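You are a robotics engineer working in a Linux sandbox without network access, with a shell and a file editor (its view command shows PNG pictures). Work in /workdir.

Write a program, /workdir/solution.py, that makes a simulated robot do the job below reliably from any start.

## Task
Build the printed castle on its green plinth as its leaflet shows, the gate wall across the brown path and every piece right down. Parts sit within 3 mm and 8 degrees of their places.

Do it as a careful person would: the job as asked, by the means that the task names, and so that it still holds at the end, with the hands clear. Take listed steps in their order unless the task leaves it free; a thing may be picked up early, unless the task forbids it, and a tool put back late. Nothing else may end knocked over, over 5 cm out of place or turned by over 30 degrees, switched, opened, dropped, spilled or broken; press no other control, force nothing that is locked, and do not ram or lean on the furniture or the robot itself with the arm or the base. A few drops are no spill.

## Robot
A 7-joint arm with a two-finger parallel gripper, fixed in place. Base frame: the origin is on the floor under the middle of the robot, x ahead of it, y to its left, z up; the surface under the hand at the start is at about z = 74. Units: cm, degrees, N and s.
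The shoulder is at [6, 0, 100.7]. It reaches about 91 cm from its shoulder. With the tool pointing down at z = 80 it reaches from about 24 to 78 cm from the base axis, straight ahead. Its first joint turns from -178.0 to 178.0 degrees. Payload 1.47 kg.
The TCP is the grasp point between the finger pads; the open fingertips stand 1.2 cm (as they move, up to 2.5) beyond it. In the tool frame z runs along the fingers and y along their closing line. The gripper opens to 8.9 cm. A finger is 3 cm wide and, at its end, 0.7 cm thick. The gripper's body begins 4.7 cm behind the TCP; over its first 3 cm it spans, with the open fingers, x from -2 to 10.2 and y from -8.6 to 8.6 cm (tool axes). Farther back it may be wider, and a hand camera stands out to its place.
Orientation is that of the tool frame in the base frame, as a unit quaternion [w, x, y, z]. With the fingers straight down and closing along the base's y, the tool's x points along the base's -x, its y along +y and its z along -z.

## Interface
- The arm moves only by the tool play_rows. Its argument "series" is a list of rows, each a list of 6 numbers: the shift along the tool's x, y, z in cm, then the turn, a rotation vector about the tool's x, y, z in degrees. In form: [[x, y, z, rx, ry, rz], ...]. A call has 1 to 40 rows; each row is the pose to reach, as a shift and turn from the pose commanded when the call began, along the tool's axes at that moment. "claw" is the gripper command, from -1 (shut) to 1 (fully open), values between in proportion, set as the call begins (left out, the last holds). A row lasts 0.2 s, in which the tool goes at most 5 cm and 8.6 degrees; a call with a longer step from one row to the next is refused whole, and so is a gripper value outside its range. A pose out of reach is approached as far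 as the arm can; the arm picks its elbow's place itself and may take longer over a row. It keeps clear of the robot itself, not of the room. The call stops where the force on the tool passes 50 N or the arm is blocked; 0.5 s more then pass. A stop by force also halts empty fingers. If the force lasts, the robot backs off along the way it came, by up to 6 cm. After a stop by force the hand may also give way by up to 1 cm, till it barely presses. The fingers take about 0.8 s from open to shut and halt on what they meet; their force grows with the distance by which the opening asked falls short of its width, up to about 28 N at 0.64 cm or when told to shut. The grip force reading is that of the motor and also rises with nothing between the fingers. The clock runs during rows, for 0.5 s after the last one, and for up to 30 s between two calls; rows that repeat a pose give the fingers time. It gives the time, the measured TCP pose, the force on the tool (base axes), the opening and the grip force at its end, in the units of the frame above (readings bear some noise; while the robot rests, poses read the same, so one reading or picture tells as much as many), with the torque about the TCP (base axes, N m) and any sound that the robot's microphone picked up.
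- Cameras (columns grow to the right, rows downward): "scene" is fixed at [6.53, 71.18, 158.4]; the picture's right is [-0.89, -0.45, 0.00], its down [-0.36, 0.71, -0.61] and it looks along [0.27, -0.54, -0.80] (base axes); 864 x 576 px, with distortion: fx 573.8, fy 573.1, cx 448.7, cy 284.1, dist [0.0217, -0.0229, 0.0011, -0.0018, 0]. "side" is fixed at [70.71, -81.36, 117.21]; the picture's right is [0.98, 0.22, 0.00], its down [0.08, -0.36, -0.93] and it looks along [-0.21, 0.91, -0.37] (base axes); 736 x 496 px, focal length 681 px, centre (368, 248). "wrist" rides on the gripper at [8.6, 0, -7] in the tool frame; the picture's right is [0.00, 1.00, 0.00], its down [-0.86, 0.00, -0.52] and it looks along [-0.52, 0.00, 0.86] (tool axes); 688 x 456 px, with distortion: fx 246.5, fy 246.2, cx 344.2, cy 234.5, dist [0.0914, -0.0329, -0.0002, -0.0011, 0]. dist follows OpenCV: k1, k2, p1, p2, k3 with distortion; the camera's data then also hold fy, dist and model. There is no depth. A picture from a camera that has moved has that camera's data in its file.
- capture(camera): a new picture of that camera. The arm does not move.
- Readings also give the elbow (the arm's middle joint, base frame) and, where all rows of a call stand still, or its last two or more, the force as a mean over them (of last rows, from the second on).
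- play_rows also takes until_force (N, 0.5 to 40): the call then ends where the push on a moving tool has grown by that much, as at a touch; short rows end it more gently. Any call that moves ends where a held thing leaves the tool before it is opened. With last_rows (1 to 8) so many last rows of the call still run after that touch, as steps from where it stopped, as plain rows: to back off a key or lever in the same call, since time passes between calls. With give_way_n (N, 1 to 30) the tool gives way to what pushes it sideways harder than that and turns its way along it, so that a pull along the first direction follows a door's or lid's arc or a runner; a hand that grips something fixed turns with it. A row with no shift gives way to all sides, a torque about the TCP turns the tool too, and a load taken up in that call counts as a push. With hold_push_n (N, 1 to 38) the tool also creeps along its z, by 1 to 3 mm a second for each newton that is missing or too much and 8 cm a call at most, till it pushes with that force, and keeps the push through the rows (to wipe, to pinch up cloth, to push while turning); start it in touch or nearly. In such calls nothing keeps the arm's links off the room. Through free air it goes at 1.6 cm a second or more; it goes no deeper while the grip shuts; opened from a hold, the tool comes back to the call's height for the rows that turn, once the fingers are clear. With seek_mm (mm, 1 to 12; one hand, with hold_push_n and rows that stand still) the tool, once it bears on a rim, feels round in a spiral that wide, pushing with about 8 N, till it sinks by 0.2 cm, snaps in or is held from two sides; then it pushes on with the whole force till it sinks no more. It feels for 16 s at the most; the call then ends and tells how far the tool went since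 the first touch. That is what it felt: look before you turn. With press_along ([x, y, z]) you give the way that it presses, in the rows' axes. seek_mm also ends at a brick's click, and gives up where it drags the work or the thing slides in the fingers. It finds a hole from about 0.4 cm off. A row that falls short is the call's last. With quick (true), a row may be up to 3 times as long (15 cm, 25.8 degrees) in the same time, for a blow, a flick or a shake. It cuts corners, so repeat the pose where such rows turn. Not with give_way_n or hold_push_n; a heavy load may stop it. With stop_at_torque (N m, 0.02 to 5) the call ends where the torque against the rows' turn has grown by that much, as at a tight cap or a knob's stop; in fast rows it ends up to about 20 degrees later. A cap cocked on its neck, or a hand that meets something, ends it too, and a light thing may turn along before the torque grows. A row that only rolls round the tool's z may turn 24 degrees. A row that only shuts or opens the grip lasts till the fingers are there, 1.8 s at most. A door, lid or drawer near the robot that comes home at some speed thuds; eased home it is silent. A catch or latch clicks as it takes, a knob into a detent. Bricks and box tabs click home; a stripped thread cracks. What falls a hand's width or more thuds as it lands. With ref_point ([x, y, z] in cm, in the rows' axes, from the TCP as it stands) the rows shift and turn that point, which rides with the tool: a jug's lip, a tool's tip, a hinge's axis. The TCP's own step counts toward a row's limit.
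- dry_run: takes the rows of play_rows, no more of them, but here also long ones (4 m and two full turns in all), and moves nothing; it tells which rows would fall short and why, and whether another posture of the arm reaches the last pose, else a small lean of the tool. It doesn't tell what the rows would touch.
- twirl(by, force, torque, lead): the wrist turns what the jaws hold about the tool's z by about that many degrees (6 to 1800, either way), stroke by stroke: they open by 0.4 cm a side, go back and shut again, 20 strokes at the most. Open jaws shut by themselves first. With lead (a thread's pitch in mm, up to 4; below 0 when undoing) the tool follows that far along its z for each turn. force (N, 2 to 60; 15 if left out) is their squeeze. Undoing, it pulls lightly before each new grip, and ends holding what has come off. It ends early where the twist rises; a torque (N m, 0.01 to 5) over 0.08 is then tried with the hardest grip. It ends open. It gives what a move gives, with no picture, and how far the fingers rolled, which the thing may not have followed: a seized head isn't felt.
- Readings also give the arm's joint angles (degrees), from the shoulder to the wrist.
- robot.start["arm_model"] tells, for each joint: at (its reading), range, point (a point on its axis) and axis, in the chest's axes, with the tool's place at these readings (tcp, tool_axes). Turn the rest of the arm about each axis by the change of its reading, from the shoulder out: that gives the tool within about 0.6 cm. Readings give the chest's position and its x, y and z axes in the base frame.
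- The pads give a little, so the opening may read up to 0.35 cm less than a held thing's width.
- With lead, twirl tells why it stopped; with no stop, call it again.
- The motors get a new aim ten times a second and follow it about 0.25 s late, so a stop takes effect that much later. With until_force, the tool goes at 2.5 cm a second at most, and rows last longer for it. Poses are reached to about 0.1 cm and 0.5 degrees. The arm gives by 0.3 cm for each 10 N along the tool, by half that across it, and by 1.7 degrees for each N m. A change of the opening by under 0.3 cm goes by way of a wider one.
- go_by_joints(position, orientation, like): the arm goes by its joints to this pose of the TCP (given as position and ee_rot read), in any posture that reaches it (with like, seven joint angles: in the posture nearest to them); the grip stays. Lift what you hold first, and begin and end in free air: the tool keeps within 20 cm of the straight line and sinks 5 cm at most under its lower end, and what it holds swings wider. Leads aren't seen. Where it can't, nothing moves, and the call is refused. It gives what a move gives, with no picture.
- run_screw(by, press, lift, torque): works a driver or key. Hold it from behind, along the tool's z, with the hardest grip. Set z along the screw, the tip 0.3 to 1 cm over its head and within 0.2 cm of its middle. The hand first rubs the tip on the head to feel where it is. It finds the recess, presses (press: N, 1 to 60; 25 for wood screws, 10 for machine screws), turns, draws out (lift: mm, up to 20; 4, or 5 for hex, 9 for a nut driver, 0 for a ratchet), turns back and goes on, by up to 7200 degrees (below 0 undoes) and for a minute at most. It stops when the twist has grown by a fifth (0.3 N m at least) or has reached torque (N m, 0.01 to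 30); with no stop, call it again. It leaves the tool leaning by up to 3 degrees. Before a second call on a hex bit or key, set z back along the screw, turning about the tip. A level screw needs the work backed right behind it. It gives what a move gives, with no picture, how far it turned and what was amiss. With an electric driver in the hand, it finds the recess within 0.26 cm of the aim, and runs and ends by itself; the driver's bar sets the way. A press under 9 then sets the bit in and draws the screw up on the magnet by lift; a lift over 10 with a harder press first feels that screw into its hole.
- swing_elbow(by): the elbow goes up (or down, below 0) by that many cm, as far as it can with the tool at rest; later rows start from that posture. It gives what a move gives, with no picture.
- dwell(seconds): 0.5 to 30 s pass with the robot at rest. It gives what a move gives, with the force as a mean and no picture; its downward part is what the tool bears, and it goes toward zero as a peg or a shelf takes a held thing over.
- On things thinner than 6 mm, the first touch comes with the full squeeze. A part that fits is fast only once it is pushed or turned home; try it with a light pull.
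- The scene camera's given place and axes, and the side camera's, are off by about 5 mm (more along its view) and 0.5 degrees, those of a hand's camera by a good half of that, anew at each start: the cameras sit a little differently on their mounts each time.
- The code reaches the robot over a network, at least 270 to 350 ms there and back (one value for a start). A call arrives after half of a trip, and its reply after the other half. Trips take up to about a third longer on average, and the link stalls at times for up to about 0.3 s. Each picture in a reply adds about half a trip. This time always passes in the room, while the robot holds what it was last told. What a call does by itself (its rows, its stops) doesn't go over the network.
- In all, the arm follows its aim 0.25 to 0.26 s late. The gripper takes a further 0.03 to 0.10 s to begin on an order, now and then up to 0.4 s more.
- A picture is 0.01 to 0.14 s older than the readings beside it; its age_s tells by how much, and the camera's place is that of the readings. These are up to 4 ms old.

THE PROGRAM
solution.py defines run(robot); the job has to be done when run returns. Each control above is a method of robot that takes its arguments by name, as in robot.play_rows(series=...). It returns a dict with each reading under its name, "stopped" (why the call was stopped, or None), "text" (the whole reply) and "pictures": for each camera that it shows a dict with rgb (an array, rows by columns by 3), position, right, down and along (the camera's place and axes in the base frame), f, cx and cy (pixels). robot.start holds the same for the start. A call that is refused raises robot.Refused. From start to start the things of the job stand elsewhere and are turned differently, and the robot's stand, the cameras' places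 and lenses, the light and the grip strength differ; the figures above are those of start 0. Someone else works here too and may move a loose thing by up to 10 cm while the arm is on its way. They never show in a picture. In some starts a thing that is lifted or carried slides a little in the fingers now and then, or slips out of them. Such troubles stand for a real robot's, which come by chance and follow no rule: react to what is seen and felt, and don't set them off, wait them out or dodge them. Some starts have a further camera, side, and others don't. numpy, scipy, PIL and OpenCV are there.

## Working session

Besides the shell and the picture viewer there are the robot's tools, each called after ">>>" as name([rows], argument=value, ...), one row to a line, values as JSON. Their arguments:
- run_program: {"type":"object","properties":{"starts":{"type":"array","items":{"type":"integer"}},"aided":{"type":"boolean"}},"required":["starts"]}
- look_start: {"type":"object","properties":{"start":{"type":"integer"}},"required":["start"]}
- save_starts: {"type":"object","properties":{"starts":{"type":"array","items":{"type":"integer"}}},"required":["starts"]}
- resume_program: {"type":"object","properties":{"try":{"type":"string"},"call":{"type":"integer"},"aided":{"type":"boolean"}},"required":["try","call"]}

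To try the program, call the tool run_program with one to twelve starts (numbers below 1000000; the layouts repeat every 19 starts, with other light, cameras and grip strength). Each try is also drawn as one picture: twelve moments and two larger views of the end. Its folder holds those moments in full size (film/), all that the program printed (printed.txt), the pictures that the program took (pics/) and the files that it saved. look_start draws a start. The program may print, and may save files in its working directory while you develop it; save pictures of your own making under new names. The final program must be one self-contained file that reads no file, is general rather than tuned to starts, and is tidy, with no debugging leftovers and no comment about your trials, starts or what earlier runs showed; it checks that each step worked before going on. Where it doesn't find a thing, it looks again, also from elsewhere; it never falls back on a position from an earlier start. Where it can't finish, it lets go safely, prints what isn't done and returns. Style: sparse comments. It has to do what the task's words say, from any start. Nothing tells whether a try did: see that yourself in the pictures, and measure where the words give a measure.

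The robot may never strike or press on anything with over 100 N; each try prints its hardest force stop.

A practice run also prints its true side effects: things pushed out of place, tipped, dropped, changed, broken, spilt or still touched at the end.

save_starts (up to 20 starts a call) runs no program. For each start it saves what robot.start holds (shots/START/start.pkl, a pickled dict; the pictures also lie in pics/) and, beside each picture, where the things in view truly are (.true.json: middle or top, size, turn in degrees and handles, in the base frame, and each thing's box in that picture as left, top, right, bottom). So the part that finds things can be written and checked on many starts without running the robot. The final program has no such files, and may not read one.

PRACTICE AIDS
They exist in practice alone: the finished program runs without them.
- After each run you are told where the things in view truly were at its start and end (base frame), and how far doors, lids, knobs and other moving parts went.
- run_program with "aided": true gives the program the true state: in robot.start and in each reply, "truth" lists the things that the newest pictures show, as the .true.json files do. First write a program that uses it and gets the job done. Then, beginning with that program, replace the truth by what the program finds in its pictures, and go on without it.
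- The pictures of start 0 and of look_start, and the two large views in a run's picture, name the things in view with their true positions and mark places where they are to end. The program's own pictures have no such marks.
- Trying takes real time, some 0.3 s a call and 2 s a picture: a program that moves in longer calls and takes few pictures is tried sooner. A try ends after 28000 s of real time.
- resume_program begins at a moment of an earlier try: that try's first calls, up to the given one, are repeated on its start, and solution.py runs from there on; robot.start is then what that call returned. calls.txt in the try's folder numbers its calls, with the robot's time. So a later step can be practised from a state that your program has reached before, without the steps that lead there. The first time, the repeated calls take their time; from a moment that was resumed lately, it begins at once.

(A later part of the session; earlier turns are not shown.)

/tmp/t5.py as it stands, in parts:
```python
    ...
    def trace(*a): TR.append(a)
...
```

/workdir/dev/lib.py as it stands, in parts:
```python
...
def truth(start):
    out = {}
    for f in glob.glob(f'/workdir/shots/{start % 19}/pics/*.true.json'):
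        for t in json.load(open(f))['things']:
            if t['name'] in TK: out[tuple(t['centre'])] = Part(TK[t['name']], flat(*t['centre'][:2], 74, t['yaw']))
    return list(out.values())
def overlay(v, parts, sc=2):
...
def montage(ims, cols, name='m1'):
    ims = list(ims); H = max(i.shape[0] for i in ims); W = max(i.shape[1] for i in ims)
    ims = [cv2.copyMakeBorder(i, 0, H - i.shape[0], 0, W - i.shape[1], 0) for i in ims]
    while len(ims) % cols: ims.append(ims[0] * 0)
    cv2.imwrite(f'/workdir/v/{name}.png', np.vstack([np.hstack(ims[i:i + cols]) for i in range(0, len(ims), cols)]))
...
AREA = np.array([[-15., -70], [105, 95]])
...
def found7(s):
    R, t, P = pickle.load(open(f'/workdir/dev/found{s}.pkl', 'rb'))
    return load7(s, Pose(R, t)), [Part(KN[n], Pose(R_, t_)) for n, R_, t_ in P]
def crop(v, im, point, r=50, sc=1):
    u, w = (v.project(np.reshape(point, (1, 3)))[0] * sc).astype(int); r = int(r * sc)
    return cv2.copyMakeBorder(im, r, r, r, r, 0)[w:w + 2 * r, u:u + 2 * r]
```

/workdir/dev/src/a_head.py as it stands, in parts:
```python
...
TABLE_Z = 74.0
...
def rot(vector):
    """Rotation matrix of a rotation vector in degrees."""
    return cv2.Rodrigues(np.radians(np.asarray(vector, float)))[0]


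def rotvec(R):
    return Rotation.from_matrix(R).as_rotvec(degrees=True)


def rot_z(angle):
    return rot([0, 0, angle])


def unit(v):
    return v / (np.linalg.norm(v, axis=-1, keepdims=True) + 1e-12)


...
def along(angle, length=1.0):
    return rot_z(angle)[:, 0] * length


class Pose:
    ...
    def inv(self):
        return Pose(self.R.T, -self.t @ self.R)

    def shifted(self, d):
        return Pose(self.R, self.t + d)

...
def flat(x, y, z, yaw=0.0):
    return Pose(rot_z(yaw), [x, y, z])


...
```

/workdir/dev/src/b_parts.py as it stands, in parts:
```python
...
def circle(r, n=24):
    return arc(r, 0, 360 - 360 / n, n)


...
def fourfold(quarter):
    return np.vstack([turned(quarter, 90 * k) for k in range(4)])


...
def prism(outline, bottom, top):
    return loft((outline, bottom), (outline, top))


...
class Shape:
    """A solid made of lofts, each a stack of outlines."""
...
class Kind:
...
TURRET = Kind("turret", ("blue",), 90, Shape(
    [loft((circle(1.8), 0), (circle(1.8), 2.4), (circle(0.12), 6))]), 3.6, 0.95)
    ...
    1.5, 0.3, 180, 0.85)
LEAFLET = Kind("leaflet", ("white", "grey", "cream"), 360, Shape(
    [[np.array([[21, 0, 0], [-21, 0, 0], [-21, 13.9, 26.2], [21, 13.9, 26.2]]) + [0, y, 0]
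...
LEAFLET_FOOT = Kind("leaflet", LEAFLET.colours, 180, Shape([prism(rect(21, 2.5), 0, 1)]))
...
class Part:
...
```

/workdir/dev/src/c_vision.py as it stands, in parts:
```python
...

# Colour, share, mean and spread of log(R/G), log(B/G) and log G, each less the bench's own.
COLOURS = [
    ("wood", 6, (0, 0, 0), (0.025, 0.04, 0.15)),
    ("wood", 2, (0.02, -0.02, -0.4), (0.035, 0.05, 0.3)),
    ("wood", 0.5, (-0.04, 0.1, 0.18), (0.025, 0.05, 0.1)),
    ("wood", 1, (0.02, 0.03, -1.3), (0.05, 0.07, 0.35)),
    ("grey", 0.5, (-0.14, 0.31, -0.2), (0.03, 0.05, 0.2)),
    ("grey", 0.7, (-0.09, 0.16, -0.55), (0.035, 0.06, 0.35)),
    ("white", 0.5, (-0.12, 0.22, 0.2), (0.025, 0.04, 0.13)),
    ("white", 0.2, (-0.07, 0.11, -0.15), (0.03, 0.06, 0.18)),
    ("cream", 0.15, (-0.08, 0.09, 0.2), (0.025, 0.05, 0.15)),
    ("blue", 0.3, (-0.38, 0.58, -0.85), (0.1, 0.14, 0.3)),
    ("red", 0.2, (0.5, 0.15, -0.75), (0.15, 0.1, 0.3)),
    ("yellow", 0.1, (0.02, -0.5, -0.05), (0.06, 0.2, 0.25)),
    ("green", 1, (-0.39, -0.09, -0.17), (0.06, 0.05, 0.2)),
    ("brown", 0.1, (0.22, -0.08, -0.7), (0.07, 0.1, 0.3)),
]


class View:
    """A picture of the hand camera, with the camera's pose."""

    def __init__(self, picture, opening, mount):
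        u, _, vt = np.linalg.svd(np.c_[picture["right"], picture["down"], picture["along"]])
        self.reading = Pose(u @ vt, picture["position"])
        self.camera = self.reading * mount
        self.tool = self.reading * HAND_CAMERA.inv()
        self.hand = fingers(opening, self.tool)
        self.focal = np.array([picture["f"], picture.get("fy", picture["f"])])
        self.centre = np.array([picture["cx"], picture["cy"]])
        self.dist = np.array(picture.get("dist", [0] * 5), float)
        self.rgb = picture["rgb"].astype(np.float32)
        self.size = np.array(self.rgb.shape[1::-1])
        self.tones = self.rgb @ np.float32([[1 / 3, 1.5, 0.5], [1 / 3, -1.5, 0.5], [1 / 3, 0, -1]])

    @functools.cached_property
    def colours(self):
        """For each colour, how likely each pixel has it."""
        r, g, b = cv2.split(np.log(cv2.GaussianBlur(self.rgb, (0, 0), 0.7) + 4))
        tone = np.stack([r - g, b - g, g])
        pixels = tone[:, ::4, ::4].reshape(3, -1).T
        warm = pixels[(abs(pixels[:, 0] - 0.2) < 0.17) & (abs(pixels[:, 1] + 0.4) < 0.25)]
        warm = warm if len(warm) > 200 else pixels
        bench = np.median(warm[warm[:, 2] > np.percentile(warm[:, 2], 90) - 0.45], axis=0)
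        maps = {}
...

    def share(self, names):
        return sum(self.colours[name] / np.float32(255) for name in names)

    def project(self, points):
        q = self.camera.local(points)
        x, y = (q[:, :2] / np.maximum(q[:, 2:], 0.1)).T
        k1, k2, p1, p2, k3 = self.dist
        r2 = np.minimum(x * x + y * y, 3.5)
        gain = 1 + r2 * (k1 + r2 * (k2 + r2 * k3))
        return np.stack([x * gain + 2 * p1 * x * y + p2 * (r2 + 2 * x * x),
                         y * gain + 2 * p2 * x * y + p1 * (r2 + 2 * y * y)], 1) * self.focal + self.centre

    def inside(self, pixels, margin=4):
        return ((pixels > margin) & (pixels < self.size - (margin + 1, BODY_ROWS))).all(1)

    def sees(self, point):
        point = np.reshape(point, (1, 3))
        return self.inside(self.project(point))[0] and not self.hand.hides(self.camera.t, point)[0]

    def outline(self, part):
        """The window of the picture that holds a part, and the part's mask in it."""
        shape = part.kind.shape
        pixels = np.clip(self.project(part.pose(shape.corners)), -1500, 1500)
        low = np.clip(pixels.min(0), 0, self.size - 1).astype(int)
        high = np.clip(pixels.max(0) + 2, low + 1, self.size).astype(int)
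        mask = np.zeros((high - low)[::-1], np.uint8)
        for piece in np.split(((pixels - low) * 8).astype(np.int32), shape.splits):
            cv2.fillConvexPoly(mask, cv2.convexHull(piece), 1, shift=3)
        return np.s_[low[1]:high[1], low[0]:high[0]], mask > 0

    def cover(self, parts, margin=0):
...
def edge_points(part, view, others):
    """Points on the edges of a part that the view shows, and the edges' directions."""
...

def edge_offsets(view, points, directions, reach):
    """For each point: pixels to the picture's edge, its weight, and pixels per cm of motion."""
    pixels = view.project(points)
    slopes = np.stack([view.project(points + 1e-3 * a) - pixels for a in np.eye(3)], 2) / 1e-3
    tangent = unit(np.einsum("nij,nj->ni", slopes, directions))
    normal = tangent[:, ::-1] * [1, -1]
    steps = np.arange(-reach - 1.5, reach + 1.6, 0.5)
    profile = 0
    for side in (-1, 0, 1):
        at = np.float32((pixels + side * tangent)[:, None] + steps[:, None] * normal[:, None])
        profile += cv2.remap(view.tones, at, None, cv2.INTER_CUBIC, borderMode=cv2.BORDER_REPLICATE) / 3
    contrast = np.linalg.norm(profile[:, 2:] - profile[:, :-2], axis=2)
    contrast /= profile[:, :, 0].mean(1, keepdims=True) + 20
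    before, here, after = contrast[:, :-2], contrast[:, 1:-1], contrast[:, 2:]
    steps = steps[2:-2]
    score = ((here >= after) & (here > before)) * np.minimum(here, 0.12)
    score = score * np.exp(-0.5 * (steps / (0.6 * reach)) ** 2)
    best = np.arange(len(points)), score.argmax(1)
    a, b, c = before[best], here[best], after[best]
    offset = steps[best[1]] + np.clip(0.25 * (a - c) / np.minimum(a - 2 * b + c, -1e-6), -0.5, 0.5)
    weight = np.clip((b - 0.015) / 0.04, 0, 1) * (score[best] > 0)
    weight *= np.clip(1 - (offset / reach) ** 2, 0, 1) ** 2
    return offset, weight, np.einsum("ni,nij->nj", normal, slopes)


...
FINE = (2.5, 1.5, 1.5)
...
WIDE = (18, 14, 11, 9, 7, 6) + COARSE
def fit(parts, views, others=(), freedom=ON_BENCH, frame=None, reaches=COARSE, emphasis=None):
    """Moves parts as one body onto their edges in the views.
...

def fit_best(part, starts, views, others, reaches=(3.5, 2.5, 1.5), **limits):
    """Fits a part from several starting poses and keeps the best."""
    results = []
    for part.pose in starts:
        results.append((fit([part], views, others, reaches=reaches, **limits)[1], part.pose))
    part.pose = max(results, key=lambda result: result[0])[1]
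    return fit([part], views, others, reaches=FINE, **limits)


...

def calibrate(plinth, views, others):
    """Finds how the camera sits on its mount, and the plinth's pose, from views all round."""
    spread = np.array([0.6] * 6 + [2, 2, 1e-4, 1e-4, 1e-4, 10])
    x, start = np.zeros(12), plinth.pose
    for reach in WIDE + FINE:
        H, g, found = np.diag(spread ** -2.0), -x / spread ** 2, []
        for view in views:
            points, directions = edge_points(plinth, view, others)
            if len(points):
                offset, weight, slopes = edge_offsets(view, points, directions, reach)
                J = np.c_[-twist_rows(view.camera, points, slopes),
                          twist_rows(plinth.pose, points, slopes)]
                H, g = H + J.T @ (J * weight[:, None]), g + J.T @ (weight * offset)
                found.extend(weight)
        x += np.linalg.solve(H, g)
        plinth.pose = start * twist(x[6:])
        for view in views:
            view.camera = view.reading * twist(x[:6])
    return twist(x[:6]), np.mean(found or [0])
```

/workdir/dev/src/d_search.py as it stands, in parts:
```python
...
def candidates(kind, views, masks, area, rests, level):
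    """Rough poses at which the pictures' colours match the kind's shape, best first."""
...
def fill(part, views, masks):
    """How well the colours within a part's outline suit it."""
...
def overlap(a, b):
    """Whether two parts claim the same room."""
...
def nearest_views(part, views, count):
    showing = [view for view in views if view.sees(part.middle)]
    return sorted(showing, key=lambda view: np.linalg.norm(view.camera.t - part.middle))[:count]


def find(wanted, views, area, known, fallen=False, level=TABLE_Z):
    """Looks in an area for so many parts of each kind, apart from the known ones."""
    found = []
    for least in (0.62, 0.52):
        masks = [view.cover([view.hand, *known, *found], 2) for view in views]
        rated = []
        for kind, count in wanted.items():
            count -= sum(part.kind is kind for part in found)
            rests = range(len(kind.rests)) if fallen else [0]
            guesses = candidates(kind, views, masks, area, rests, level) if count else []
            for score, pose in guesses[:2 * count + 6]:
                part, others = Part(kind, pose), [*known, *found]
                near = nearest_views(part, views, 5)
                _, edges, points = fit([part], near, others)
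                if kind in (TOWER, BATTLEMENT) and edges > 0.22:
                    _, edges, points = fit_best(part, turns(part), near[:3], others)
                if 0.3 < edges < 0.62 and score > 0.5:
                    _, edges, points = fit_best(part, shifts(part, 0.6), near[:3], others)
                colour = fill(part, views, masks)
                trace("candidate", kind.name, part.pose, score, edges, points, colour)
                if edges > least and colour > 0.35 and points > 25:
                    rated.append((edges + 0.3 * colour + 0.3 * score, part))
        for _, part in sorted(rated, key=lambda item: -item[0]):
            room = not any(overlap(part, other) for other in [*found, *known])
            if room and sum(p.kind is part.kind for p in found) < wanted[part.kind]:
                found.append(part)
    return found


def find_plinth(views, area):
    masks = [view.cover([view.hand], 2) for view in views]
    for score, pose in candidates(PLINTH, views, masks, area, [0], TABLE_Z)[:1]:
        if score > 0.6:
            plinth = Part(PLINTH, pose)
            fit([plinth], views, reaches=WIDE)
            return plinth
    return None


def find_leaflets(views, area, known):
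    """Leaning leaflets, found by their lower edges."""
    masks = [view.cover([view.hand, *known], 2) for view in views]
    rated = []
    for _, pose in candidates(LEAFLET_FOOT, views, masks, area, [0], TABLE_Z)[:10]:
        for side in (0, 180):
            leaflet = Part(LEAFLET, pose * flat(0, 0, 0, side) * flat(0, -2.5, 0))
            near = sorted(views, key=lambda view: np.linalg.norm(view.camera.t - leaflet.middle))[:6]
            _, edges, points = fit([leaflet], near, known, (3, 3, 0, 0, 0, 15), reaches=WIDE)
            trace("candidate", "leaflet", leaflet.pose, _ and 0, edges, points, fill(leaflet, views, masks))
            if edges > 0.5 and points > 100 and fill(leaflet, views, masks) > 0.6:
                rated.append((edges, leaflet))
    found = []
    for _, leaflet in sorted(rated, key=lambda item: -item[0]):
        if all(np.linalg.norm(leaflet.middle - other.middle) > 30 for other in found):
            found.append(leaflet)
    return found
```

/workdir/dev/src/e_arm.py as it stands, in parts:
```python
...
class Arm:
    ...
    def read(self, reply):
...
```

```bash
cd /workdir && python3 - <<'EOF'
p='/workdir/dev/src/c_vision.py'
s=open(p).read()
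a=s.index('    @functools.cached_property\n    def colours'); b=s.index('    def share(')
s=s[:a]+'''    def tint(self):
        """Coolness, redness and log brightness of each pixel, less those of the bench near it."""
        tone = np.log(cv2.GaussianBlur(self.rgb, (0, 0), 0.7) + 4) @ TINT_AXES
        small = tone[::8, ::8]
        warm = small[(abs(small[..., 0] + 0.4) < 0.25) & (abs(small[..., 1]) < 0.15)]
        warm = warm if len(warm) > 50 else small.reshape(-1, 3)
        bench = np.median(warm[warm[:, 2] > np.percentile(warm[:, 2], 90) - 0.45], axis=0)
        local = bench
        for _ in range(3):
            wood = np.float32((abs(small - local) < (0.08, 0.05, 0.3)).all(2))[..., None]
            sums = cv2.GaussianBlur(np.dstack([wood * small, wood]), (0, 0), 7)
            local = (sums[..., :3] + 0.02 * bench) / (sums[..., 3:] + 0.02)
        return tone - cv2.resize(local, tone.shape[1::-1])

    @functools.cached_property
    def colours(self):
        """For each colour, how likely each pixel has it."""
        tint = np.moveaxis(self.tint(), 2, 0).copy()
        maps = {}
        for name, share, mean, spread in COLOURS:
            gap = sum(((t - m) / s) ** 2 for t, m, s in zip(tint, mean, spread))
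            maps[name] = maps.get(name, 0) + share / float(np.prod(spread)) * (1 + gap / 9) ** -6
        total = sum(maps.values()) + 0.05
        panel = cv2.morphologyEx(tint[2], cv2.MORPH_CLOSE, np.ones((7, 7)))
        beams = np.float32((panel - tint[2] > 0.25) & (panel > -0.6))
        maps["timber"] = maps["wood"] * cv2.morphologyEx(beams, cv2.MORPH_CLOSE, np.ones((15, 15)))
        maps["wood"] = maps["wood"] - maps["timber"]
        return {name: np.uint8(255 * m / total) for name, m in maps.items()}

    @functools.cached_property
    def grain(self):
        """The edges' directions (as doubled angles) times their saturated strength."""
        smooth = cv2.GaussianBlur(self.tones, (0, 0), 0.8)
        x, y = (cv2.Sobel(smooth, -1, *d) / 8 / (smooth[..., :1] + 20) for d in ((1, 0), (0, 1)))
        xx, yy, xy = (x * x).sum(2), (y * y).sum(2), (x * y).sum(2)
        return np.dstack([xx - yy, 2 * xy]) / (xx + yy + 0.04 ** 2)[..., None]

'''+s[b:]
s=s.replace("# Colour, share, mean and spread of log(R/G), log(B/G) and log G, each less the bench's own.","TINT_AXES = np.float32([[-0.45, 0.89, 0], [-0.44, -1.34, 1], [0.89, 0.45, 0]])\n# Name, share, mean tint and its spread.")
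s=s.replace('''def edge_offsets(view, points, directions, reach):
    """For each point: pixels to the picture's edge, its weight, and pixels per cm of motion."""
    pixels = view.project(points)
    slopes = np.stack([view.project(points + 1e-3 * a) - pixels for a in np.eye(3)], 2) / 1e-3
    tangent = unit(np.einsum("nij,nj->ni", slopes, directions))
''','''def edge_pixels(view, points, directions):
    """The points' pixels, how these move per cm, and the edges' directions in the picture."""
    pixels = view.project(points)
    slopes = np.stack([view.project(points + 1e-3 * a) - pixels for a in np.eye(3)], 2) / 1e-3
    return pixels, slopes, unit(np.einsum("nij,nj->ni", slopes, directions))


def edge_offsets(view, points, directions, reach):
    """For each point: pixels to the picture's edge, its weight, and pixels per cm of motion."""
    pixels, slopes, tangent = edge_pixels(view, points, directions)
''')
a=s.index('def fit_best'); b=s.index('def calibrate')
s=s[:a]+'''def scan(part, views, others, span, turn):
    """Moves a part by up to span and turn to where most of its edges meet the pictures' own."""
    if not views:
        return
    shape, start = part.kind.shape, part.pose
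    step = 0.006 * np.mean([np.linalg.norm(view.camera.t - part.middle) for view in views])
    line = np.linspace(-span, span, min(2 * int(span / step) + 1, 25))
    grid = np.array(list(itertools.product(line, line)))
    count = min(int(np.radians(turn) * min(shape.radius, 3 if turn > 20 else 20) / step), 8)
    results = []
    for angle in np.linspace(-turn, turn, 2 * count + 1) if count else [0]:
        part.pose = Pose(rot_z(angle) @ start.R, start.t)
        total, points_seen = np.zeros(len(grid)), 20
        for view in views:
            points, directions = edge_points(part, view, others)
            if len(points):
                pixels, slopes, tangent = edge_pixels(view, points, directions)
                at = np.float32(pixels[:, None] + grid @ slopes[:, :, :2].transpose(0, 2, 1))
                x, y = tangent.T
                grain = cv2.remap(view.grain, at, None, cv2.INTER_LINEAR)
                total += (y * y - x * x) @ grain[..., 0] - (2 * x * y) @ grain[..., 1]
                points_seen += len(points)
        results.append((total.max() / points_seen, part.pose.shifted([*grid[total.argmax()], 0])))
    part.pose = max(results, key=lambda result: result[0])[1]


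'''+s[b:]
open(p,'w').write(s)
EOF
cat > /tmp/t3.py <<'EOF'
exec(open('/workdir/dev/lib.py').read())
acc={}; rng=np.random.default_rng(0)
for s in range(10):
    V,P=found7(s); pl=P[0]; T=truth(s); P=T+[p for p in P if p.kind in (STOREY,ROOF,FLAG,KEEP,LEAFLET) or (p.kind is WALL and min(np.linalg.norm(p.pose.t-t.pose.t) for t in T)>2)]
    for v in V:
        F=v.tint(); g=np.array([[x,y,0] for x in np.arange(-12,14,.5) for y in np.arange(-10,40,.5)])
        uv=v.project(Pose(rot_z(T[0].pose.yaw+90),pl.pose.t)(g)); uv=uv[v.inside(uv)].astype(int)
        cov=v.cover(P+[v.hand],2); uv=uv[~cov[uv[:,1],uv[:,0]]]
        acc.setdefault('wood',[]).append(F[uv[:,1],uv[:,0]])
        for p in P:
            m=v.cover([p])&~v.cover([v.hand]+[q for q in P if q is not p and q.kind is not PLINTH],2); m[-44:]=0
            m=cv2.erode(m.astype(np.uint8),np.ones((3,3),np.uint8))>0
            n={'tower':'grey','keep':'grey','wall':'grey'}.get(p.kind.name,p.kind.name)
            acc.setdefault(n,[]).append(F[m][::1 if p.kind.shape.radius<5 else 3])
for k,K in dict(wood=4,grey=4,battlement=2,storey=3,turret=1,roof=1,flag=2,plinth=3,leaflet=3).items():
    X=np.vstack(acc[k]); X=X[rng.permutation(len(X))[:30000]]
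    o=np.argsort(X[:,2] if k not in('plinth','flag') else X[:,1]+.3*X[:,0]); mu=np.array([X[c].mean(0) for c in np.array_split(o,K)]); sd=np.tile(X.std(0),(K,1)); w=np.ones(K)/K
    for it in range(60):
        d=(((X[:,None]-mu)/sd)**2).sum(2); r=w/sd.prod(1)*(1+d/9)**-6; r/=r.sum(1,keepdims=True); u=r*12/(9+d)
        w=r.mean(0); mu=u.T@X/u.sum(0)[:,None]; sd=np.sqrt((u[...,None]*(X[:,None]-mu)**2).sum(0)/r.sum(0)[:,None])
    for a,b,c in zip(w,mu,sd): print(k,'%.2f'%a,b,np.round(c*1000).astype(int))
EOF
python3 /tmp/t3.py
```

```text
wood 0.20 [-0.03  0.01 -0.12] [25 10 76]
wood 0.27 [-0.01  0.   -0.02] [12  7 26]
wood 0.28 [ 0.   -0.    0.03] [10  6 16]
wood 0.25 [ 0.02 -0.01  0.07] [11  7 21]
grey 0.14 [ 0.11  0.   -0.88] [100  31 309]
grey 0.27 [ 0.14 -0.01 -0.46] [ 56  23 169]
grey 0.28 [ 0.31  0.04 -0.34] [ 55  19 170]
grey 0.32 [ 0.3   0.01 -0.07] [39 13 87]
battlement 0.21 [ 0.08 -0.01 -0.21] [ 76  19 183]
battlement 0.79 [ 0.22 -0.    0.14] [26 13 70]
storey 0.35 [-0.01 -0.01 -0.33] [ 84  33 242]
storey 0.21 [ 0.13 -0.01  0.08] [ 31  14 105]
storey 0.44 [ 0.17 -0.04  0.32] [27  9 68]
turret 1.00 [ 0.63 -0.06 -0.84] [143  56 224]
roof 1.00 [-0.2   0.51 -0.95] [124  72 191]
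flag 0.43 [-0.99 -0.4  -0.21] [126  61 223]
flag 0.57 [-0.58 -0.25 -0.06] [154  72 182]
plinth 0.48 [ 0.1  -0.39 -0.12] [20 21 64]
plinth 0.36 [ 0.08 -0.35 -0.09] [24 27 44]
plinth 0.16 [ 0.06 -0.1  -0.13] [192 104 201]
leaflet 0.23 [ 0.09 -0.08 -0.28] [104 158 305]
leaflet 0.32 [ 0.25  0.01 -0.18] [ 46  23 337]
leaflet 0.45 [ 0.27 -0.    0.3 ] [26 11 77]
```

```bash
cd /workdir && python3 - <<'EOF'
p='/workdir/dev/src/c_vision.py'
s=open(p).read()
a=s.index('COLOURS = ['); b=s.index('class View')
s=s[:a]+'''COLOURS = [
    ("wood", 5, (0, 0, 0.02), (0.025, 0.015, 0.08)),
    ("wood", 2, (-0.04, 0.01, -0.25), (0.04, 0.02, 0.2)),
    ("wood", 1, (0, 0.02, -1.3), (0.08, 0.05, 0.35)),
    ("grey", 0.2, (0.13, 0, -0.88), (0.1, 0.035, 0.3)),
    ("grey", 0.4, (0.14, -0.01, -0.46), (0.056, 0.027, 0.18)),
    ("grey", 0.8, (0.3, 0.02, -0.2), (0.055, 0.025, 0.18)),
    ("white", 0.7, (0.24, 0, 0.2), (0.04, 0.02, 0.12)),
    ("white", 0.15, (0.1, -0.01, -0.15), (0.06, 0.022, 0.18)),
    ("cream", 0.2, (0.15, -0.03, 0.22), (0.04, 0.02, 0.14)),
    ("blue", 0.3, (0.63, -0.06, -0.84), (0.14, 0.06, 0.24)),
    ("red", 0.2, (-0.2, 0.5, -0.95), (0.13, 0.09, 0.22)),
    ("yellow", 0.1, (-0.75, -0.32, -0.13), (0.24, 0.1, 0.22)),
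    ("green", 1, (0.09, -0.37, -0.12), (0.04, 0.045, 0.14)),
    ("brown", 0.1, (-0.22, 0.16, -0.8), (0.1, 0.05, 0.25)),
]


'''+s[b:]
open(p,'w').write(s)
p='/workdir/dev/src/d_search.py'
s=open(p).read()
a=s.index('def find('); b=s.index('def find_plinth')
s=s[:a]+'''def locate(part, views, others, span=1.0):
    """Measures a loose part near its pose; returns the share of its edges that was found."""
    any_turn = part.kind in (TOWER, BATTLEMENT) and span > 0.5
    scan(part, views[:3], others, span, part.kind.period / 2 if any_turn else 12 * span)
    _, edges, points = fit([part], views, others, reaches=FINE)
    return edges if points > 25 else 0.0


def find(wanted, views, area, known, fallen=False, level=TABLE_Z):
    """Looks in an area for so many parts of each kind, apart from the known ones."""
    found = []
    for least in (0.62, 0.53):
        masks = [view.cover([view.hand, *known, *found], 2) for view in views]
        guesses = []
        for kind, count in wanted.items():
            if sum(part.kind is kind for part in found) < count:
                rests = range(len(kind.rests)) if fallen else [0]
                guesses += [(score, Part(kind, pose)) for score, pose in
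                            candidates(kind, views, masks, area, rests, level)[:30]]
        for score, part in sorted(guesses, key=lambda item: -item[0]):
            others = [*known, *found]
            if (sum(p.kind is part.kind for p in found) < wanted[part.kind]
                    and not any(overlap(part, other) for other in others)):
                edges = locate(part, nearest_views(part, views, 5), others)
                trace("candidate", part.kind.name, part.pose, score, edges, 0, fill(part, views, masks))
                if edges > least and fill(part, views, masks) > 0.35:
                    found.append(part)
    return found


'''+s[b:]
a=s.index('def find_leaflets')
s=s[:a]+'''def find_leaflet(views, area, known):
    """The leaning leaflet, found by its lower edge and its white face."""
    masks = [view.cover([view.hand, *known], 2) for view in views]
    paper = [(view.share(["white"]) - view.share(["wood"])) * ~mask for view, mask in zip(views, masks)]

    def whiteness(part):
        outlines = [view.outline(part) for view in views]
        return sum(image[window][inside].sum() for image, (window, inside) in zip(paper, outlines))

    guesses = [Part(LEAFLET, pose * flat(0, 0, 0, side) * flat(0, -2.5, 0)) for side in (0, 180)
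               for _, pose in candidates(LEAFLET_FOOT, views, masks, area, [0], TABLE_Z)[:40]]
    rated = []
    for leaflet in sorted(guesses, key=whiteness, reverse=True)[:4]:
        near = sorted(views, key=lambda view: np.linalg.norm(view.camera.t - leaflet.middle))[:6]
        scan(leaflet, near[:4], known, 3, 4)
        edges = fit([leaflet], near, known, (3, 3, 0, 0, 0, 15), reaches=WIDE[3:])[1]
        trace("candidate", "leaflet", leaflet.pose, whiteness(leaflet) / 1e6, edges, 0, fill(leaflet, views, masks))
        rated.append((edges, leaflet))
    return [leaflet for edges, leaflet in sorted(rated, key=lambda item: -item[0])[:1] if edges > 0.3]


'''
open(p,'w').write(s)
EOF
sed -i 's/find_leaflets/find_leaflet/' /tmp/t5.py
(OMP_NUM_THREADS=1 python3 /tmp/t5.py 0 1 2 3 4 > /tmp/o1 & OMP_NUM_THREADS=1 python3 /tmp/t5.py 5 6 7 8 9 > /tmp/o2; wait); cat /tmp/o1 /tmp/o2 | sed 's/array//g'
```

```text
0 t 1.2 2.4 16.9 20 miss [] [] leaf [(([23.08, -6.82,  0.  ]), -79)]
     towe 110/66/93 > - | wall 99/70/90 > - | keep 86/79/95 > 58/26/56 | batt 82/68/75 > - | turr 106/91/68 > - | stor 95/72/85 > - | roof 96/74/77 > - | flag 72/73/78 > - | leaf 22/51/89 > 14/30/75
1 t 1.1 2.2 17.8 20 miss [] [] leaf [(([23.7 , -8.68,  0.  ]), -93)]
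     towe 102/62/91 > 49/34/64 | wall 100/72/87 > - | keep 93/75/86 > - | batt 84/68/69 > 48/28/60 | turr 114/88/75 > - | stor 93/67/77 > - | roof 99/66/86 > - | flag 79/65/75 > - | leaf 17/67/87 > 11/42/87
2 t 1.1 2.2 16.4 19 miss [] ['storey'] leaf [(([21.01, -8.46,  0.  ]), -89)]
     towe 105/64/92 > - | wall 92/63/91 > - | keep 98/80/98 > - | batt 75/64/57 > - | turr 93/78/52 > - | stor - > 46/29/82 | roof 100/72/83 > - | flag 71/77/76 > - | leaf 16/48/81 > 26/47/89
3 t 1.0 2.2 12.6 20 miss [] [] leaf [(([23.44,  1.24,  0.  ]), -85)]
     towe 93/69/87 > - | wall 83/70/75 > - | keep 96/77/95 > - | batt 94/70/71 > - | turr 107/90/74 > - | stor 96/66/87 > - | roof 102/75/87 > - | flag 68/76/79 > - | leaf 30/50/90 > 28/40/87
4 t 1.1 2.0 16.6 20 miss [] [] leaf [(([36.08, -2.28,  0.  ]), 82)]
     towe 107/58/91 > 60/37/59 | wall 73/77/95 > - | keep 91/84/95 > - | batt 89/76/69 > - | turr 113/95/83 > - | stor 94/67/87 > - | roof 101/79/84 > - | flag 72/81/78 > - | leaf 7/34/91 > 5/28/83
5 t 1.1 2.1 11.6 20 miss [] [] leaf [(([21.08, -0.68,  0.  ]), -85)]
     towe 102/79/90 > - | wall 96/73/96 > - | keep 105/77/95 > - | batt 94/74/79 > - | turr 111/94/80 > - | stor 94/69/90 > - | roof 99/81/87 > - | flag 89/71/79 > - | leaf 24/57/89 > 1/55/56
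6 t 1.1 2.3 19.3 20 miss [] [] leaf [(([21.81, -0.19,  0.  ]), -84)]
     towe 92/64/89 > - | wall 103/62/87 > 75/48/73 | keep 94/75/97 > - | batt 80/57/67 > 37/30/45 | turr 107/86/72 > - | stor 90/63/78 > - | roof 102/76/82 > - | flag 81/60/76 > - | leaf 21/65/89 > 17/43/83
7 t 1.1 1.9 11.7 20 miss [] [] leaf [(([22.88, -3.29,  0.  ]), -87)]
     towe 98/75/78 > - | wall 91/76/83 > - | keep 86/86/91 > - | batt 76/65/65 > - | turr 106/95/72 > - | stor 96/73/84 > - | roof 103/71/86 > - | flag 73/65/80 > - | leaf 15/67/90 > 13/53/84
8 t 1.1 2.4 13.0 20 miss [] [] leaf [(([17.06,  0.97,  0.  ]), -90)]
     towe 99/70/89 > - | wall 105/71/93 > - | keep 79/81/97 > - | batt 73/67/62 > 73/7/93 | turr 105/88/72 > - | stor 94/65/82 > - | roof 103/73/85 > - | flag 64/65/67 > - | leaf 31/52/89 > 27/38/84
9 t 1.1 2.2 12.4 20 miss [] [] leaf [(([24.82, -3.84,  0.  ]), -87)]
     towe 96/67/82 > - | wall 95/67/94 > - | keep 93/81/94 > - | batt 73/63/73 > - | turr 114/87/76 > - | stor 91/70/80 > - | roof 103/76/81 > - | flag 73/64/70 > - | leaf 17/43/88 > 11/27/91
```

```bash
cd /workdir && cat > /tmp/t6.py <<'EOF'
exec(open('/workdir/dev/lib.py').read())
ims=[]
for s,i in ((2,11),(2,12),(4,10),(4,11),(8,9),(3,12)):
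    V,P=found7(s); ims.append(overlay(V[i],P,1)[:412])
montage(ims,3)
for s in (0,3,5,6,8):
    V,P=found7(s); l=P[1]; p0=l.pose; r=[]
    for w in (20.6,20.8,21,21.2,21.4):
        k=Kind("leaflet",(),360,Shape([[np.array([[w,0,0],[-w,0,0],[-w,13.9,26.2],[w,13.9,26.2]])+[0,y,0] for y in (0,.1)]]))
        q=Part(k,p0); _,e,n=fit([q],V,[p for p in P if p is not l],(1,1,.3,3,0,3),frame=p0,reaches=WIDE[3:]); d=p0.inv()*q.pose
        r.append((round(e,2),w,d.t,rotvec(d.R)))
    print(s,*max(r,key=lambda a:a[0]))
EOF
python3 /tmp/t6.py
```

```text
0 0.88 21 [ 0.04 -0.16  0.58] [-1.84 -0.    0.27]
3 0.59 21 [ 0.01 -0.81  0.99] [-0.75 -0.    0.26]
5 0.93 21 [ 0.01 -0.13  0.59] [-1.89 -0.   -0.02]
6 0.92 21 [ 0.01 -0.15  0.62] [-2.03 -0.   -0.01]
8 0.91 21 [-0.04 -0.12  0.61] [-2.04 -0.    0.15]
```

View /workdir/v/m1.png

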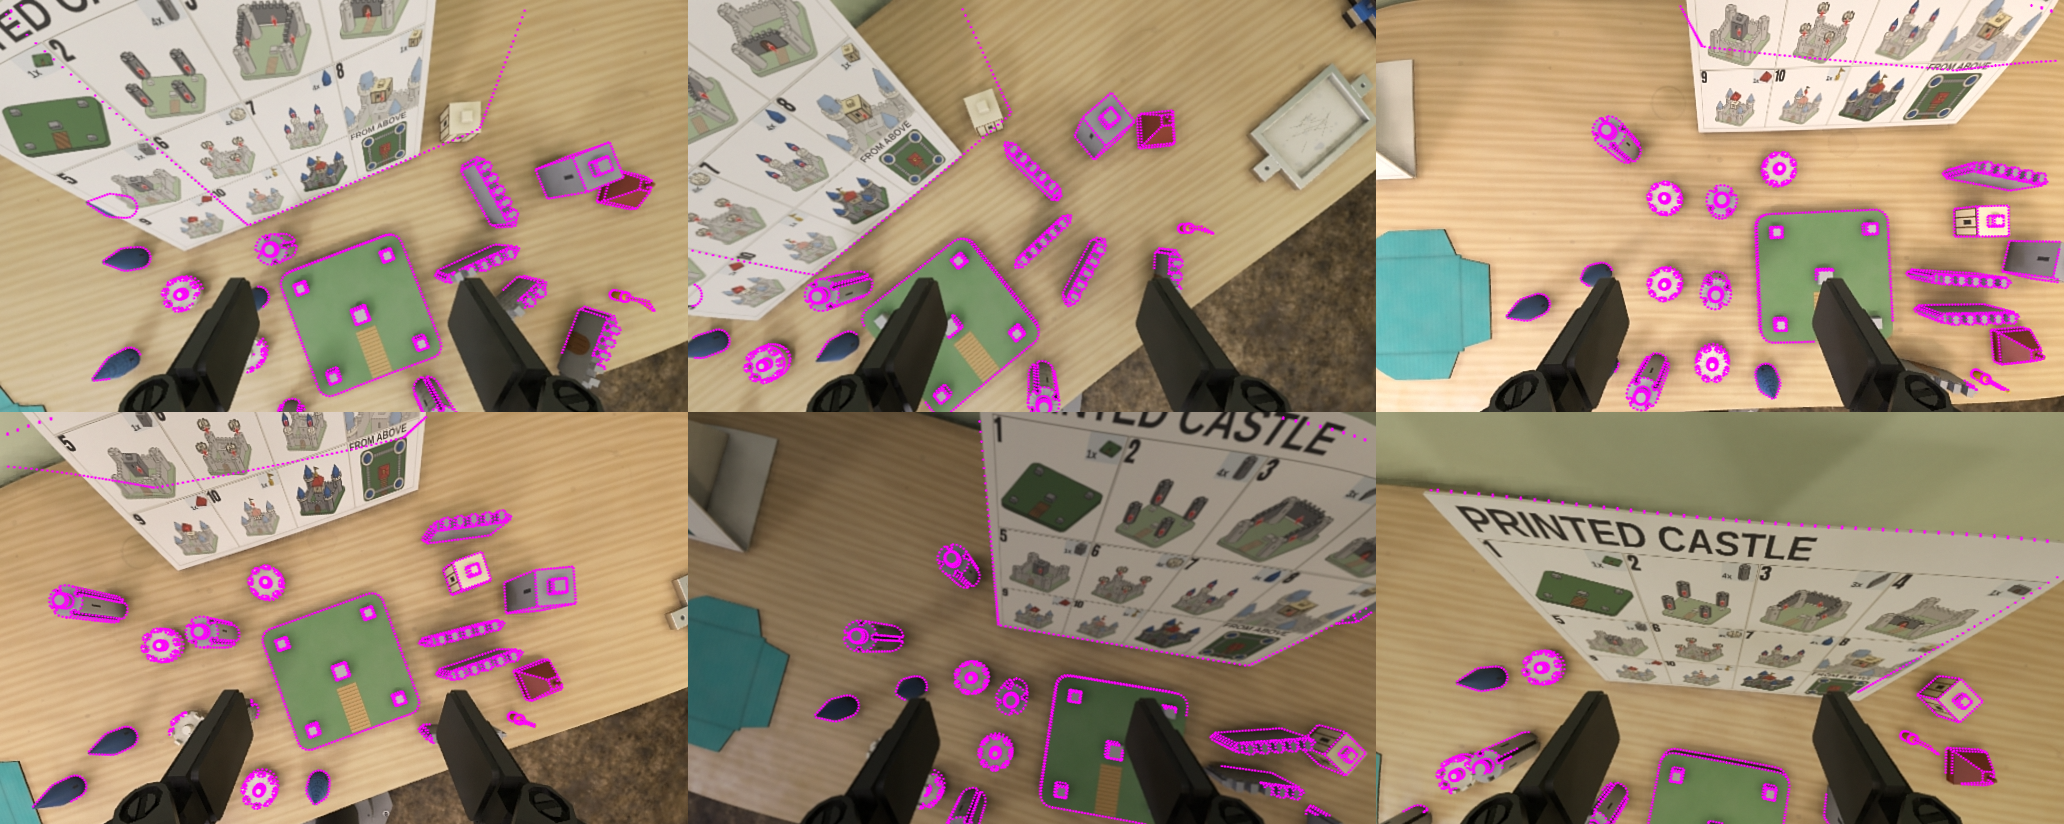

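```bash
cd /workdir && python3 - <<'EOF'
p='/workdir/dev/src/b_parts.py'
s=open(p).read()
a=s.index('LEAFLET = Kind'); b=s.index('LEAFLET_FOOT')
s=s[:a]+'''SHEET = fourfold(np.c_[np.ones(6), np.arange(-1, 1, 1 / 3)]) * [21, 14.85] + [0, 14.85]
LEAFLET = Kind("leaflet", ("white", "grey", "cream"), 360, Shape(
    [[Pose(rot([60, 0, 0]), [0, 0, 0.6])(ring) for ring in prism(SHEET, -0.1, 0)]]))
'''+s[b:]
open(p,'w').write(s)
p='/workdir/dev/src/d_search.py'
s=open(p).read()
a=s.index('def find_leaflet')
s=s[:a]+'''def find_leaflet(views, area, known):
    """The leaning leaflet, found by its lower edge and its white face; None if there is none."""
    masks = [view.cover([view.hand, *known], 2) for view in views]
    paper = [(2 * view.share(LEAFLET.colours) - 1 - view.share(["wood"])) * ~mask
             for view, mask in zip(views, masks)]

    def whiteness(pose):
        outlines = [view.outline(Part(LEAFLET, pose)) for view in views]
        return sum((image[window][::3, ::3] * inside[::3, ::3]).sum()
                   for image, (window, inside) in zip(paper, outlines))

    guesses = [pose * flat(0, 0, 0, side) * flat(0, -2.5, 0) for side in (0, 180)
               for _, pose in candidates(LEAFLET_FOOT, views, masks, area, [0], TABLE_Z)[:40]]
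    steps = [np.array(step) for step in itertools.product((0, -1, 1), repeat=3)]
    for pose in sorted(guesses, key=whiteness, reverse=True)[:8]:
        for size in (4, 4, 4, 2, 2, 1):
            pose = max((pose * flat(x, y, 0, 2 * turn) for x, y, turn in size * np.array(steps)),
                       key=whiteness)
        leaflet = Part(LEAFLET, pose)
        near = sorted(views, key=lambda view: np.linalg.norm(view.camera.t - leaflet.middle))[:8]
        edges = fit([leaflet], near, known, (3, 3, 0, 0, 0, 15), reaches=WIDE)[1]
        trace("candidate", "leaflet", leaflet.pose, whiteness(pose) / 1e5, edges, 0, fill(leaflet, views, masks))
        if edges > 0.6:
            return leaflet
    return None


'''
open(p,'w').write(s)
EOF
sed -i 's/lf=find_leaflet(V,AREA,pl)/lf=[l for l in [find_leaflet(V,AREA,pl)] if l]/' /tmp/t5.py
(OMP_NUM_THREADS=1 python3 /tmp/t5.py 0 1 2 3 4 > /tmp/o1 & OMP_NUM_THREADS=1 python3 /tmp/t5.py 5 6 7 8 9 > /tmp/o2; wait); cat /tmp/o1 /tmp/o2 | sed 's/array//g; s/towe.*| leaf/leaf/'
```

```text
0 t 1.3 2.2 16.6 20 miss [] [] leaf [(([22.93, -6.91,  0.  ]), -79)]
     leaf 29/89/66 > -
1 t 0.9 1.9 16.8 20 miss [] [] leaf [(([23.53, -8.67,  0.  ]), -93)]
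     leaf 25/91/88 > -
2 t 1.1 1.9 15.8 20 miss [] [] leaf [(([20.54,  2.32,  0.  ]), -89)]
     leaf 35/90/90 > -
3 t 1.1 5.0 12.8 20 miss [] [] leaf []
     leaf - > 42/44/90
4 t 1.0 4.0 16.6 20 miss [] [] leaf []
     leaf - > 17/53/52
5 t 1.1 1.8 11.6 20 miss [] [] leaf [(([20.94, -0.72,  0.  ]), -85)]
     leaf 32/92/89 > -
6 t 1.1 1.7 17.7 20 miss [] [] leaf [(([21.66, -0.22,  0.  ]), -84)]
     leaf 28/91/90 > -
7 t 1.1 1.7 11.1 20 miss [] [] leaf [(([22.61, -3.31,  0.  ]), -87)]
     leaf 20/94/90 > -
8 t 1.1 2.0 12.9 20 miss [] [] leaf [(([16.92,  1.  ,  0.  ]), -90)]
     leaf 40/91/89 > -
9 t 1.1 2.0 13.2 20 miss [] [] leaf [(([24.46, -1.33,  0.  ]), -87)]
     leaf 24/94/61 > -
```

```bash
cd /workdir && cat > /tmp/t6.py <<'EOF'
exec(open('/workdir/dev/lib.py').read())
ims=[]
for s,ii in ((3,(9,11,13)),(4,(9,10,11))):
    TR=[]
    def trace(*a): TR.append(a)
    V,P=found7(s); find_leaflet(V,AREA,P[:1])
    for a in TR: d=P[0].pose.inv()*a[2]; print(s,d.t,round(d.yaw),np.array(a[3:],float))
    l=Part(LEAFLET,max(TR,key=lambda a:a[3])[2])
    for i in ii: ims.append(overlay(V[i],[l],1)[:412])
montage(ims,3)
EOF
python3 /tmp/t6.py
```

```text
3 [22.43  1.16  0.  ] -85 [0.43 0.44 0.   0.9 ]
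3 [22.43  1.16  0.  ] -85 [0.43 0.44 0.   0.9 ]
3 [22.33  1.05  0.  ] -84 [0.43 0.36 0.   0.9 ]
3 [22.43  1.16  0.  ] -85 [0.43 0.44 0.   0.9 ]
3 [22.43  1.16  0.  ] -85 [0.43 0.44 0.   0.9 ]
3 [22.43  1.16  0.  ] -85 [0.43 0.44 0.   0.9 ]
3 [22.43  1.16  0.  ] -85 [0.42 0.44 0.   0.9 ]
3 [22.43  1.16  0.  ] -85 [0.42 0.44 0.   0.9 ]
4 [24.97 -1.51  0.  ] -89 [0.17 0.53 0.   0.52]
4 [36.05 -2.07  0.  ] 116 [0.08 0.25 0.   0.94]
4 [35.79 -2.2   0.  ] 81 [0.1  0.24 0.   0.9 ]
4 [36.05 -1.44  0.  ] 81 [0.1  0.25 0.   0.9 ]
4 [39.45  3.37  0.  ] 135 [0.07 0.35 0.   0.95]
4 [41.85  6.4   0.  ] 171 [0.07 0.23 0.   0.43]
4 [42.44  5.51  0.  ] 168 [0.07 0.25 0.   0.92]
4 [36.05 -1.41  0.  ] 81 [0.1  0.24 0.   0.9 ]
```

View /workdir/v/m1.png

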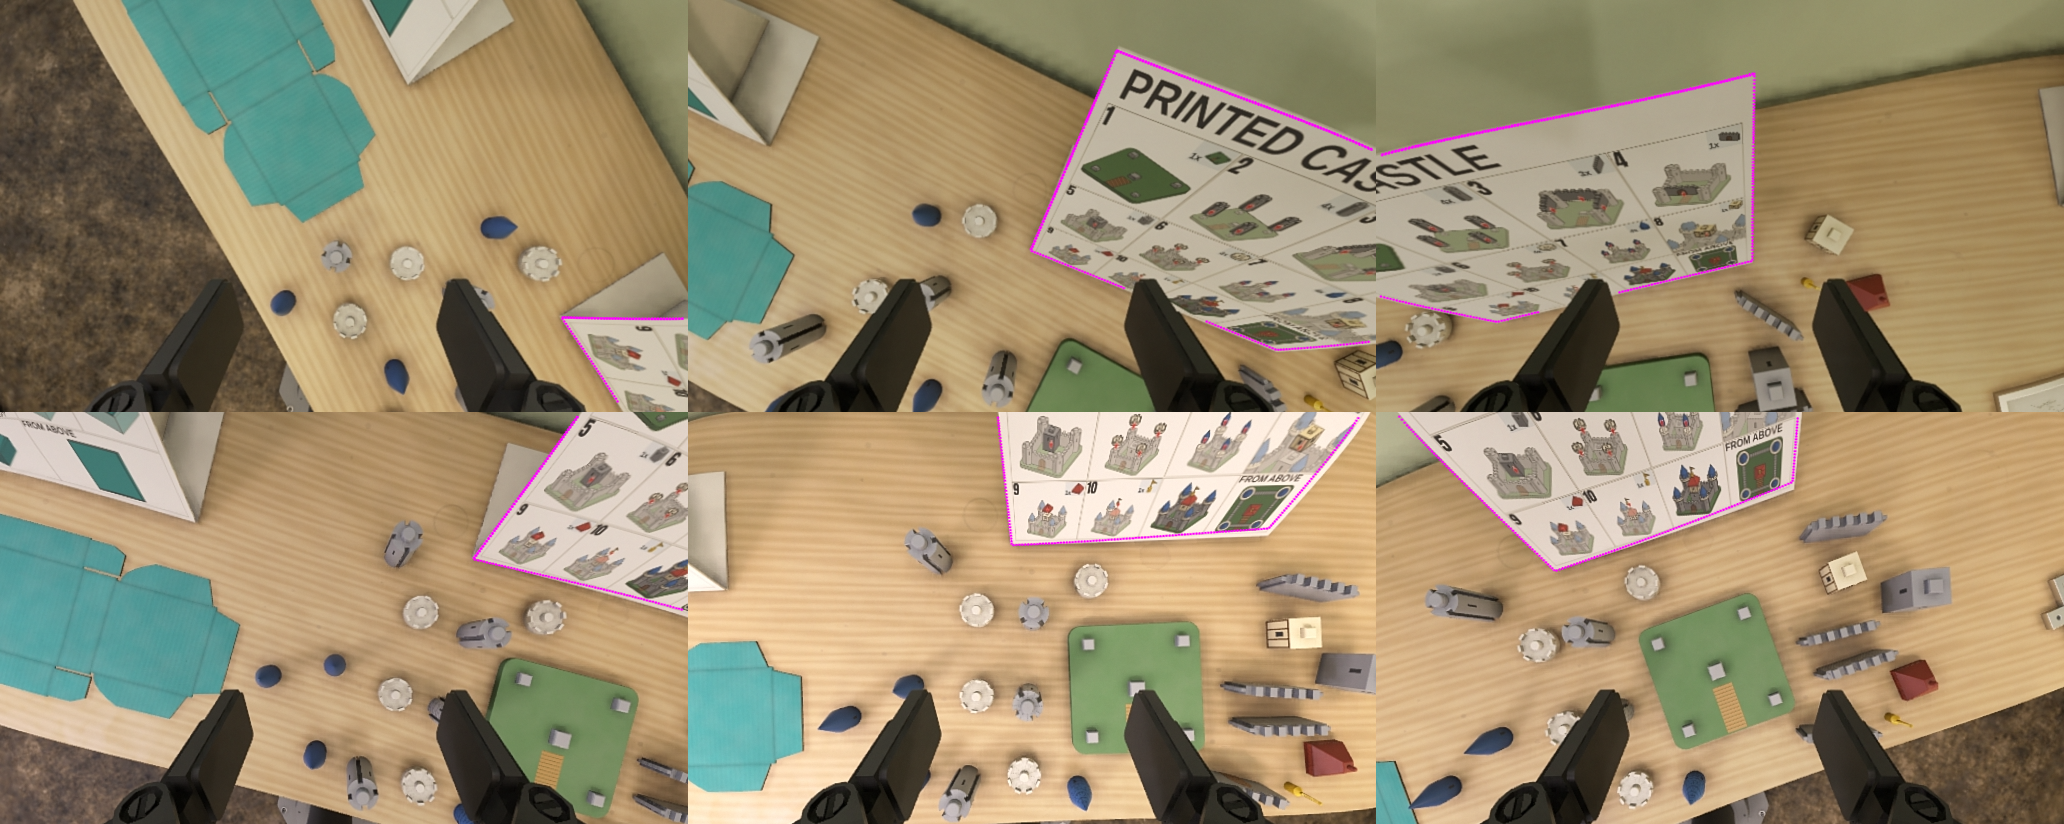

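```bash
cd /workdir && python3 - <<'EOF'
p='/workdir/dev/src/c_vision.py'
s=open(p).read()
s=s.replace("x, y = (q[:, :2] / np.maximum(q[:, 2:], 0.1)).T","x, y = q[:, :2].T / np.maximum(q[:, 2], np.hypot(q[:, 0], q[:, 1]) / 10 + 1e-6)")
s=s.replace("pixels = np.clip(self.project(part.pose(shape.corners)), -1500, 1500)","pixels = self.project(part.pose(shape.corners))")
open(p,'w').write(s)
p='/workdir/dev/src/b_parts.py'
s=open(p).read()
s=s.replace("* [21, 14.85] + [0, 14.85]","* [21, 15] + [0, 15]")
open(p,'w').write(s)
p='/workdir/dev/src/d_search.py'
s=open(p).read()
a=s.index('    steps = [np.array(step)')
s=s[:a]+'''    steps = np.array(list(itertools.product((0, -1, 1), repeat=3))) * [1, 1, 2]
    for pose in sorted(guesses, key=whiteness, reverse=True)[:3]:
        for size in (4, 4, 4, 2, 2, 1, 0.5):
            pose = max((pose * flat(x, y, 0, turn) for x, y, turn in size * steps), key=whiteness)
        leaflet = Part(LEAFLET, pose)
        near = sorted(views, key=lambda view: np.linalg.norm(view.camera.t - leaflet.middle))[:8]
        edges = fit([leaflet], near, known, (3, 3, 0, 0, 0, 15), reaches=WIDE)[1]
        trace("candidate", "leaflet", leaflet.pose, whiteness(pose) / 1e5, edges, 0, fill(leaflet, views, masks))
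        if edges > 0.35 and fill(leaflet, views, masks) > 0.6:
            return leaflet
    return None


'''
open(p,'w').write(s)
EOF
(OMP_NUM_THREADS=1 python3 /tmp/t5.py 0 3 9 > /tmp/o1 & OMP_NUM_THREADS=1 python3 /tmp/t5.py 4 2 8 > /tmp/o2; wait); cat /tmp/o1 /tmp/o2 | sed 's/array//g; s/towe.*| leaf/leaf/'
cat > /tmp/t6.py <<'EOF'
exec(open('/workdir/dev/lib.py').read())
L=pickle.load(open('/workdir/runs/004_start0/log.pkl','rb'))+pickle.load(open('/workdir/runs/005_start0/log.pkl','rb'))
_,P=found7(0); m=Pose(*pickle.load(open('/workdir/dev/found0.pkl','rb'))[:2]); ims=[]
V=[View(l['pictures']['wrist'],8.87,m) for l in L]
for t in [t for t in truth(0) if t.kind is TURRET]:
    for v in sorted([v for v in V if v.sees(t.middle)],key=lambda v:-np.ptp(v.project(t.pose([[0,0,0],[0,0,2.4]])),axis=0).max())[:4]:
        im=overlay(v,[],3); im=np.clip(im*1.8,0,255).astype(np.uint8)
        for k in range(4):
            q=t.pose(along(90*k,1.8))
            if (v.camera.t-q)@(q-t.pose.t)>0: cv2.circle(im,tuple((v.project(q[None])[0]*3).astype(int).tolist()),4,(0,0,255) if k==0 else (0,255,0),-1)
        ims.append(crop(v,im,t.middle,42,3))
montage(ims,8)
EOF
python3 /tmp/t6.py
```

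```text
0 t 1.2 2.1 17.3 20 miss [] [] leaf [(([22.93, -6.91,  0.  ]), -79)]
     leaf 30/91/90 > -
3 t 1.0 2.1 13.9 20 miss [] [] leaf [(([22.12,  1.13,  0.  ]), -84)]
     leaf 44/74/90 > -
9 t 1.1 2.3 14.0 20 miss [] [] leaf [(([24.46, -1.33,  0.  ]), -87)]
     leaf 24/94/91 > -
4 t 1.1 1.8 16.2 20 miss [] [] leaf [(([24.43, -1.34,  0.  ]), -91)]
     leaf 19/96/90 > -
2 t 1.1 1.9 16.5 20 miss [] [] leaf [(([20.54,  2.32,  0.  ]), -89)]
     leaf 35/90/90 > -
8 t 1.2 2.3 13.5 20 miss [] [] leaf [(([16.92,  1.  ,  0.  ]), -90)]
     leaf 41/94/89 > -Traceback (most recent call last):
  File "/tmp/t6.py", line 4, in <module>
    V=[View(l['pictures']['wrist'],8.87,m) for l in L]
            ~~~~~~~~~~~~~^^^^^^^^^
KeyError: 'wrist'
```

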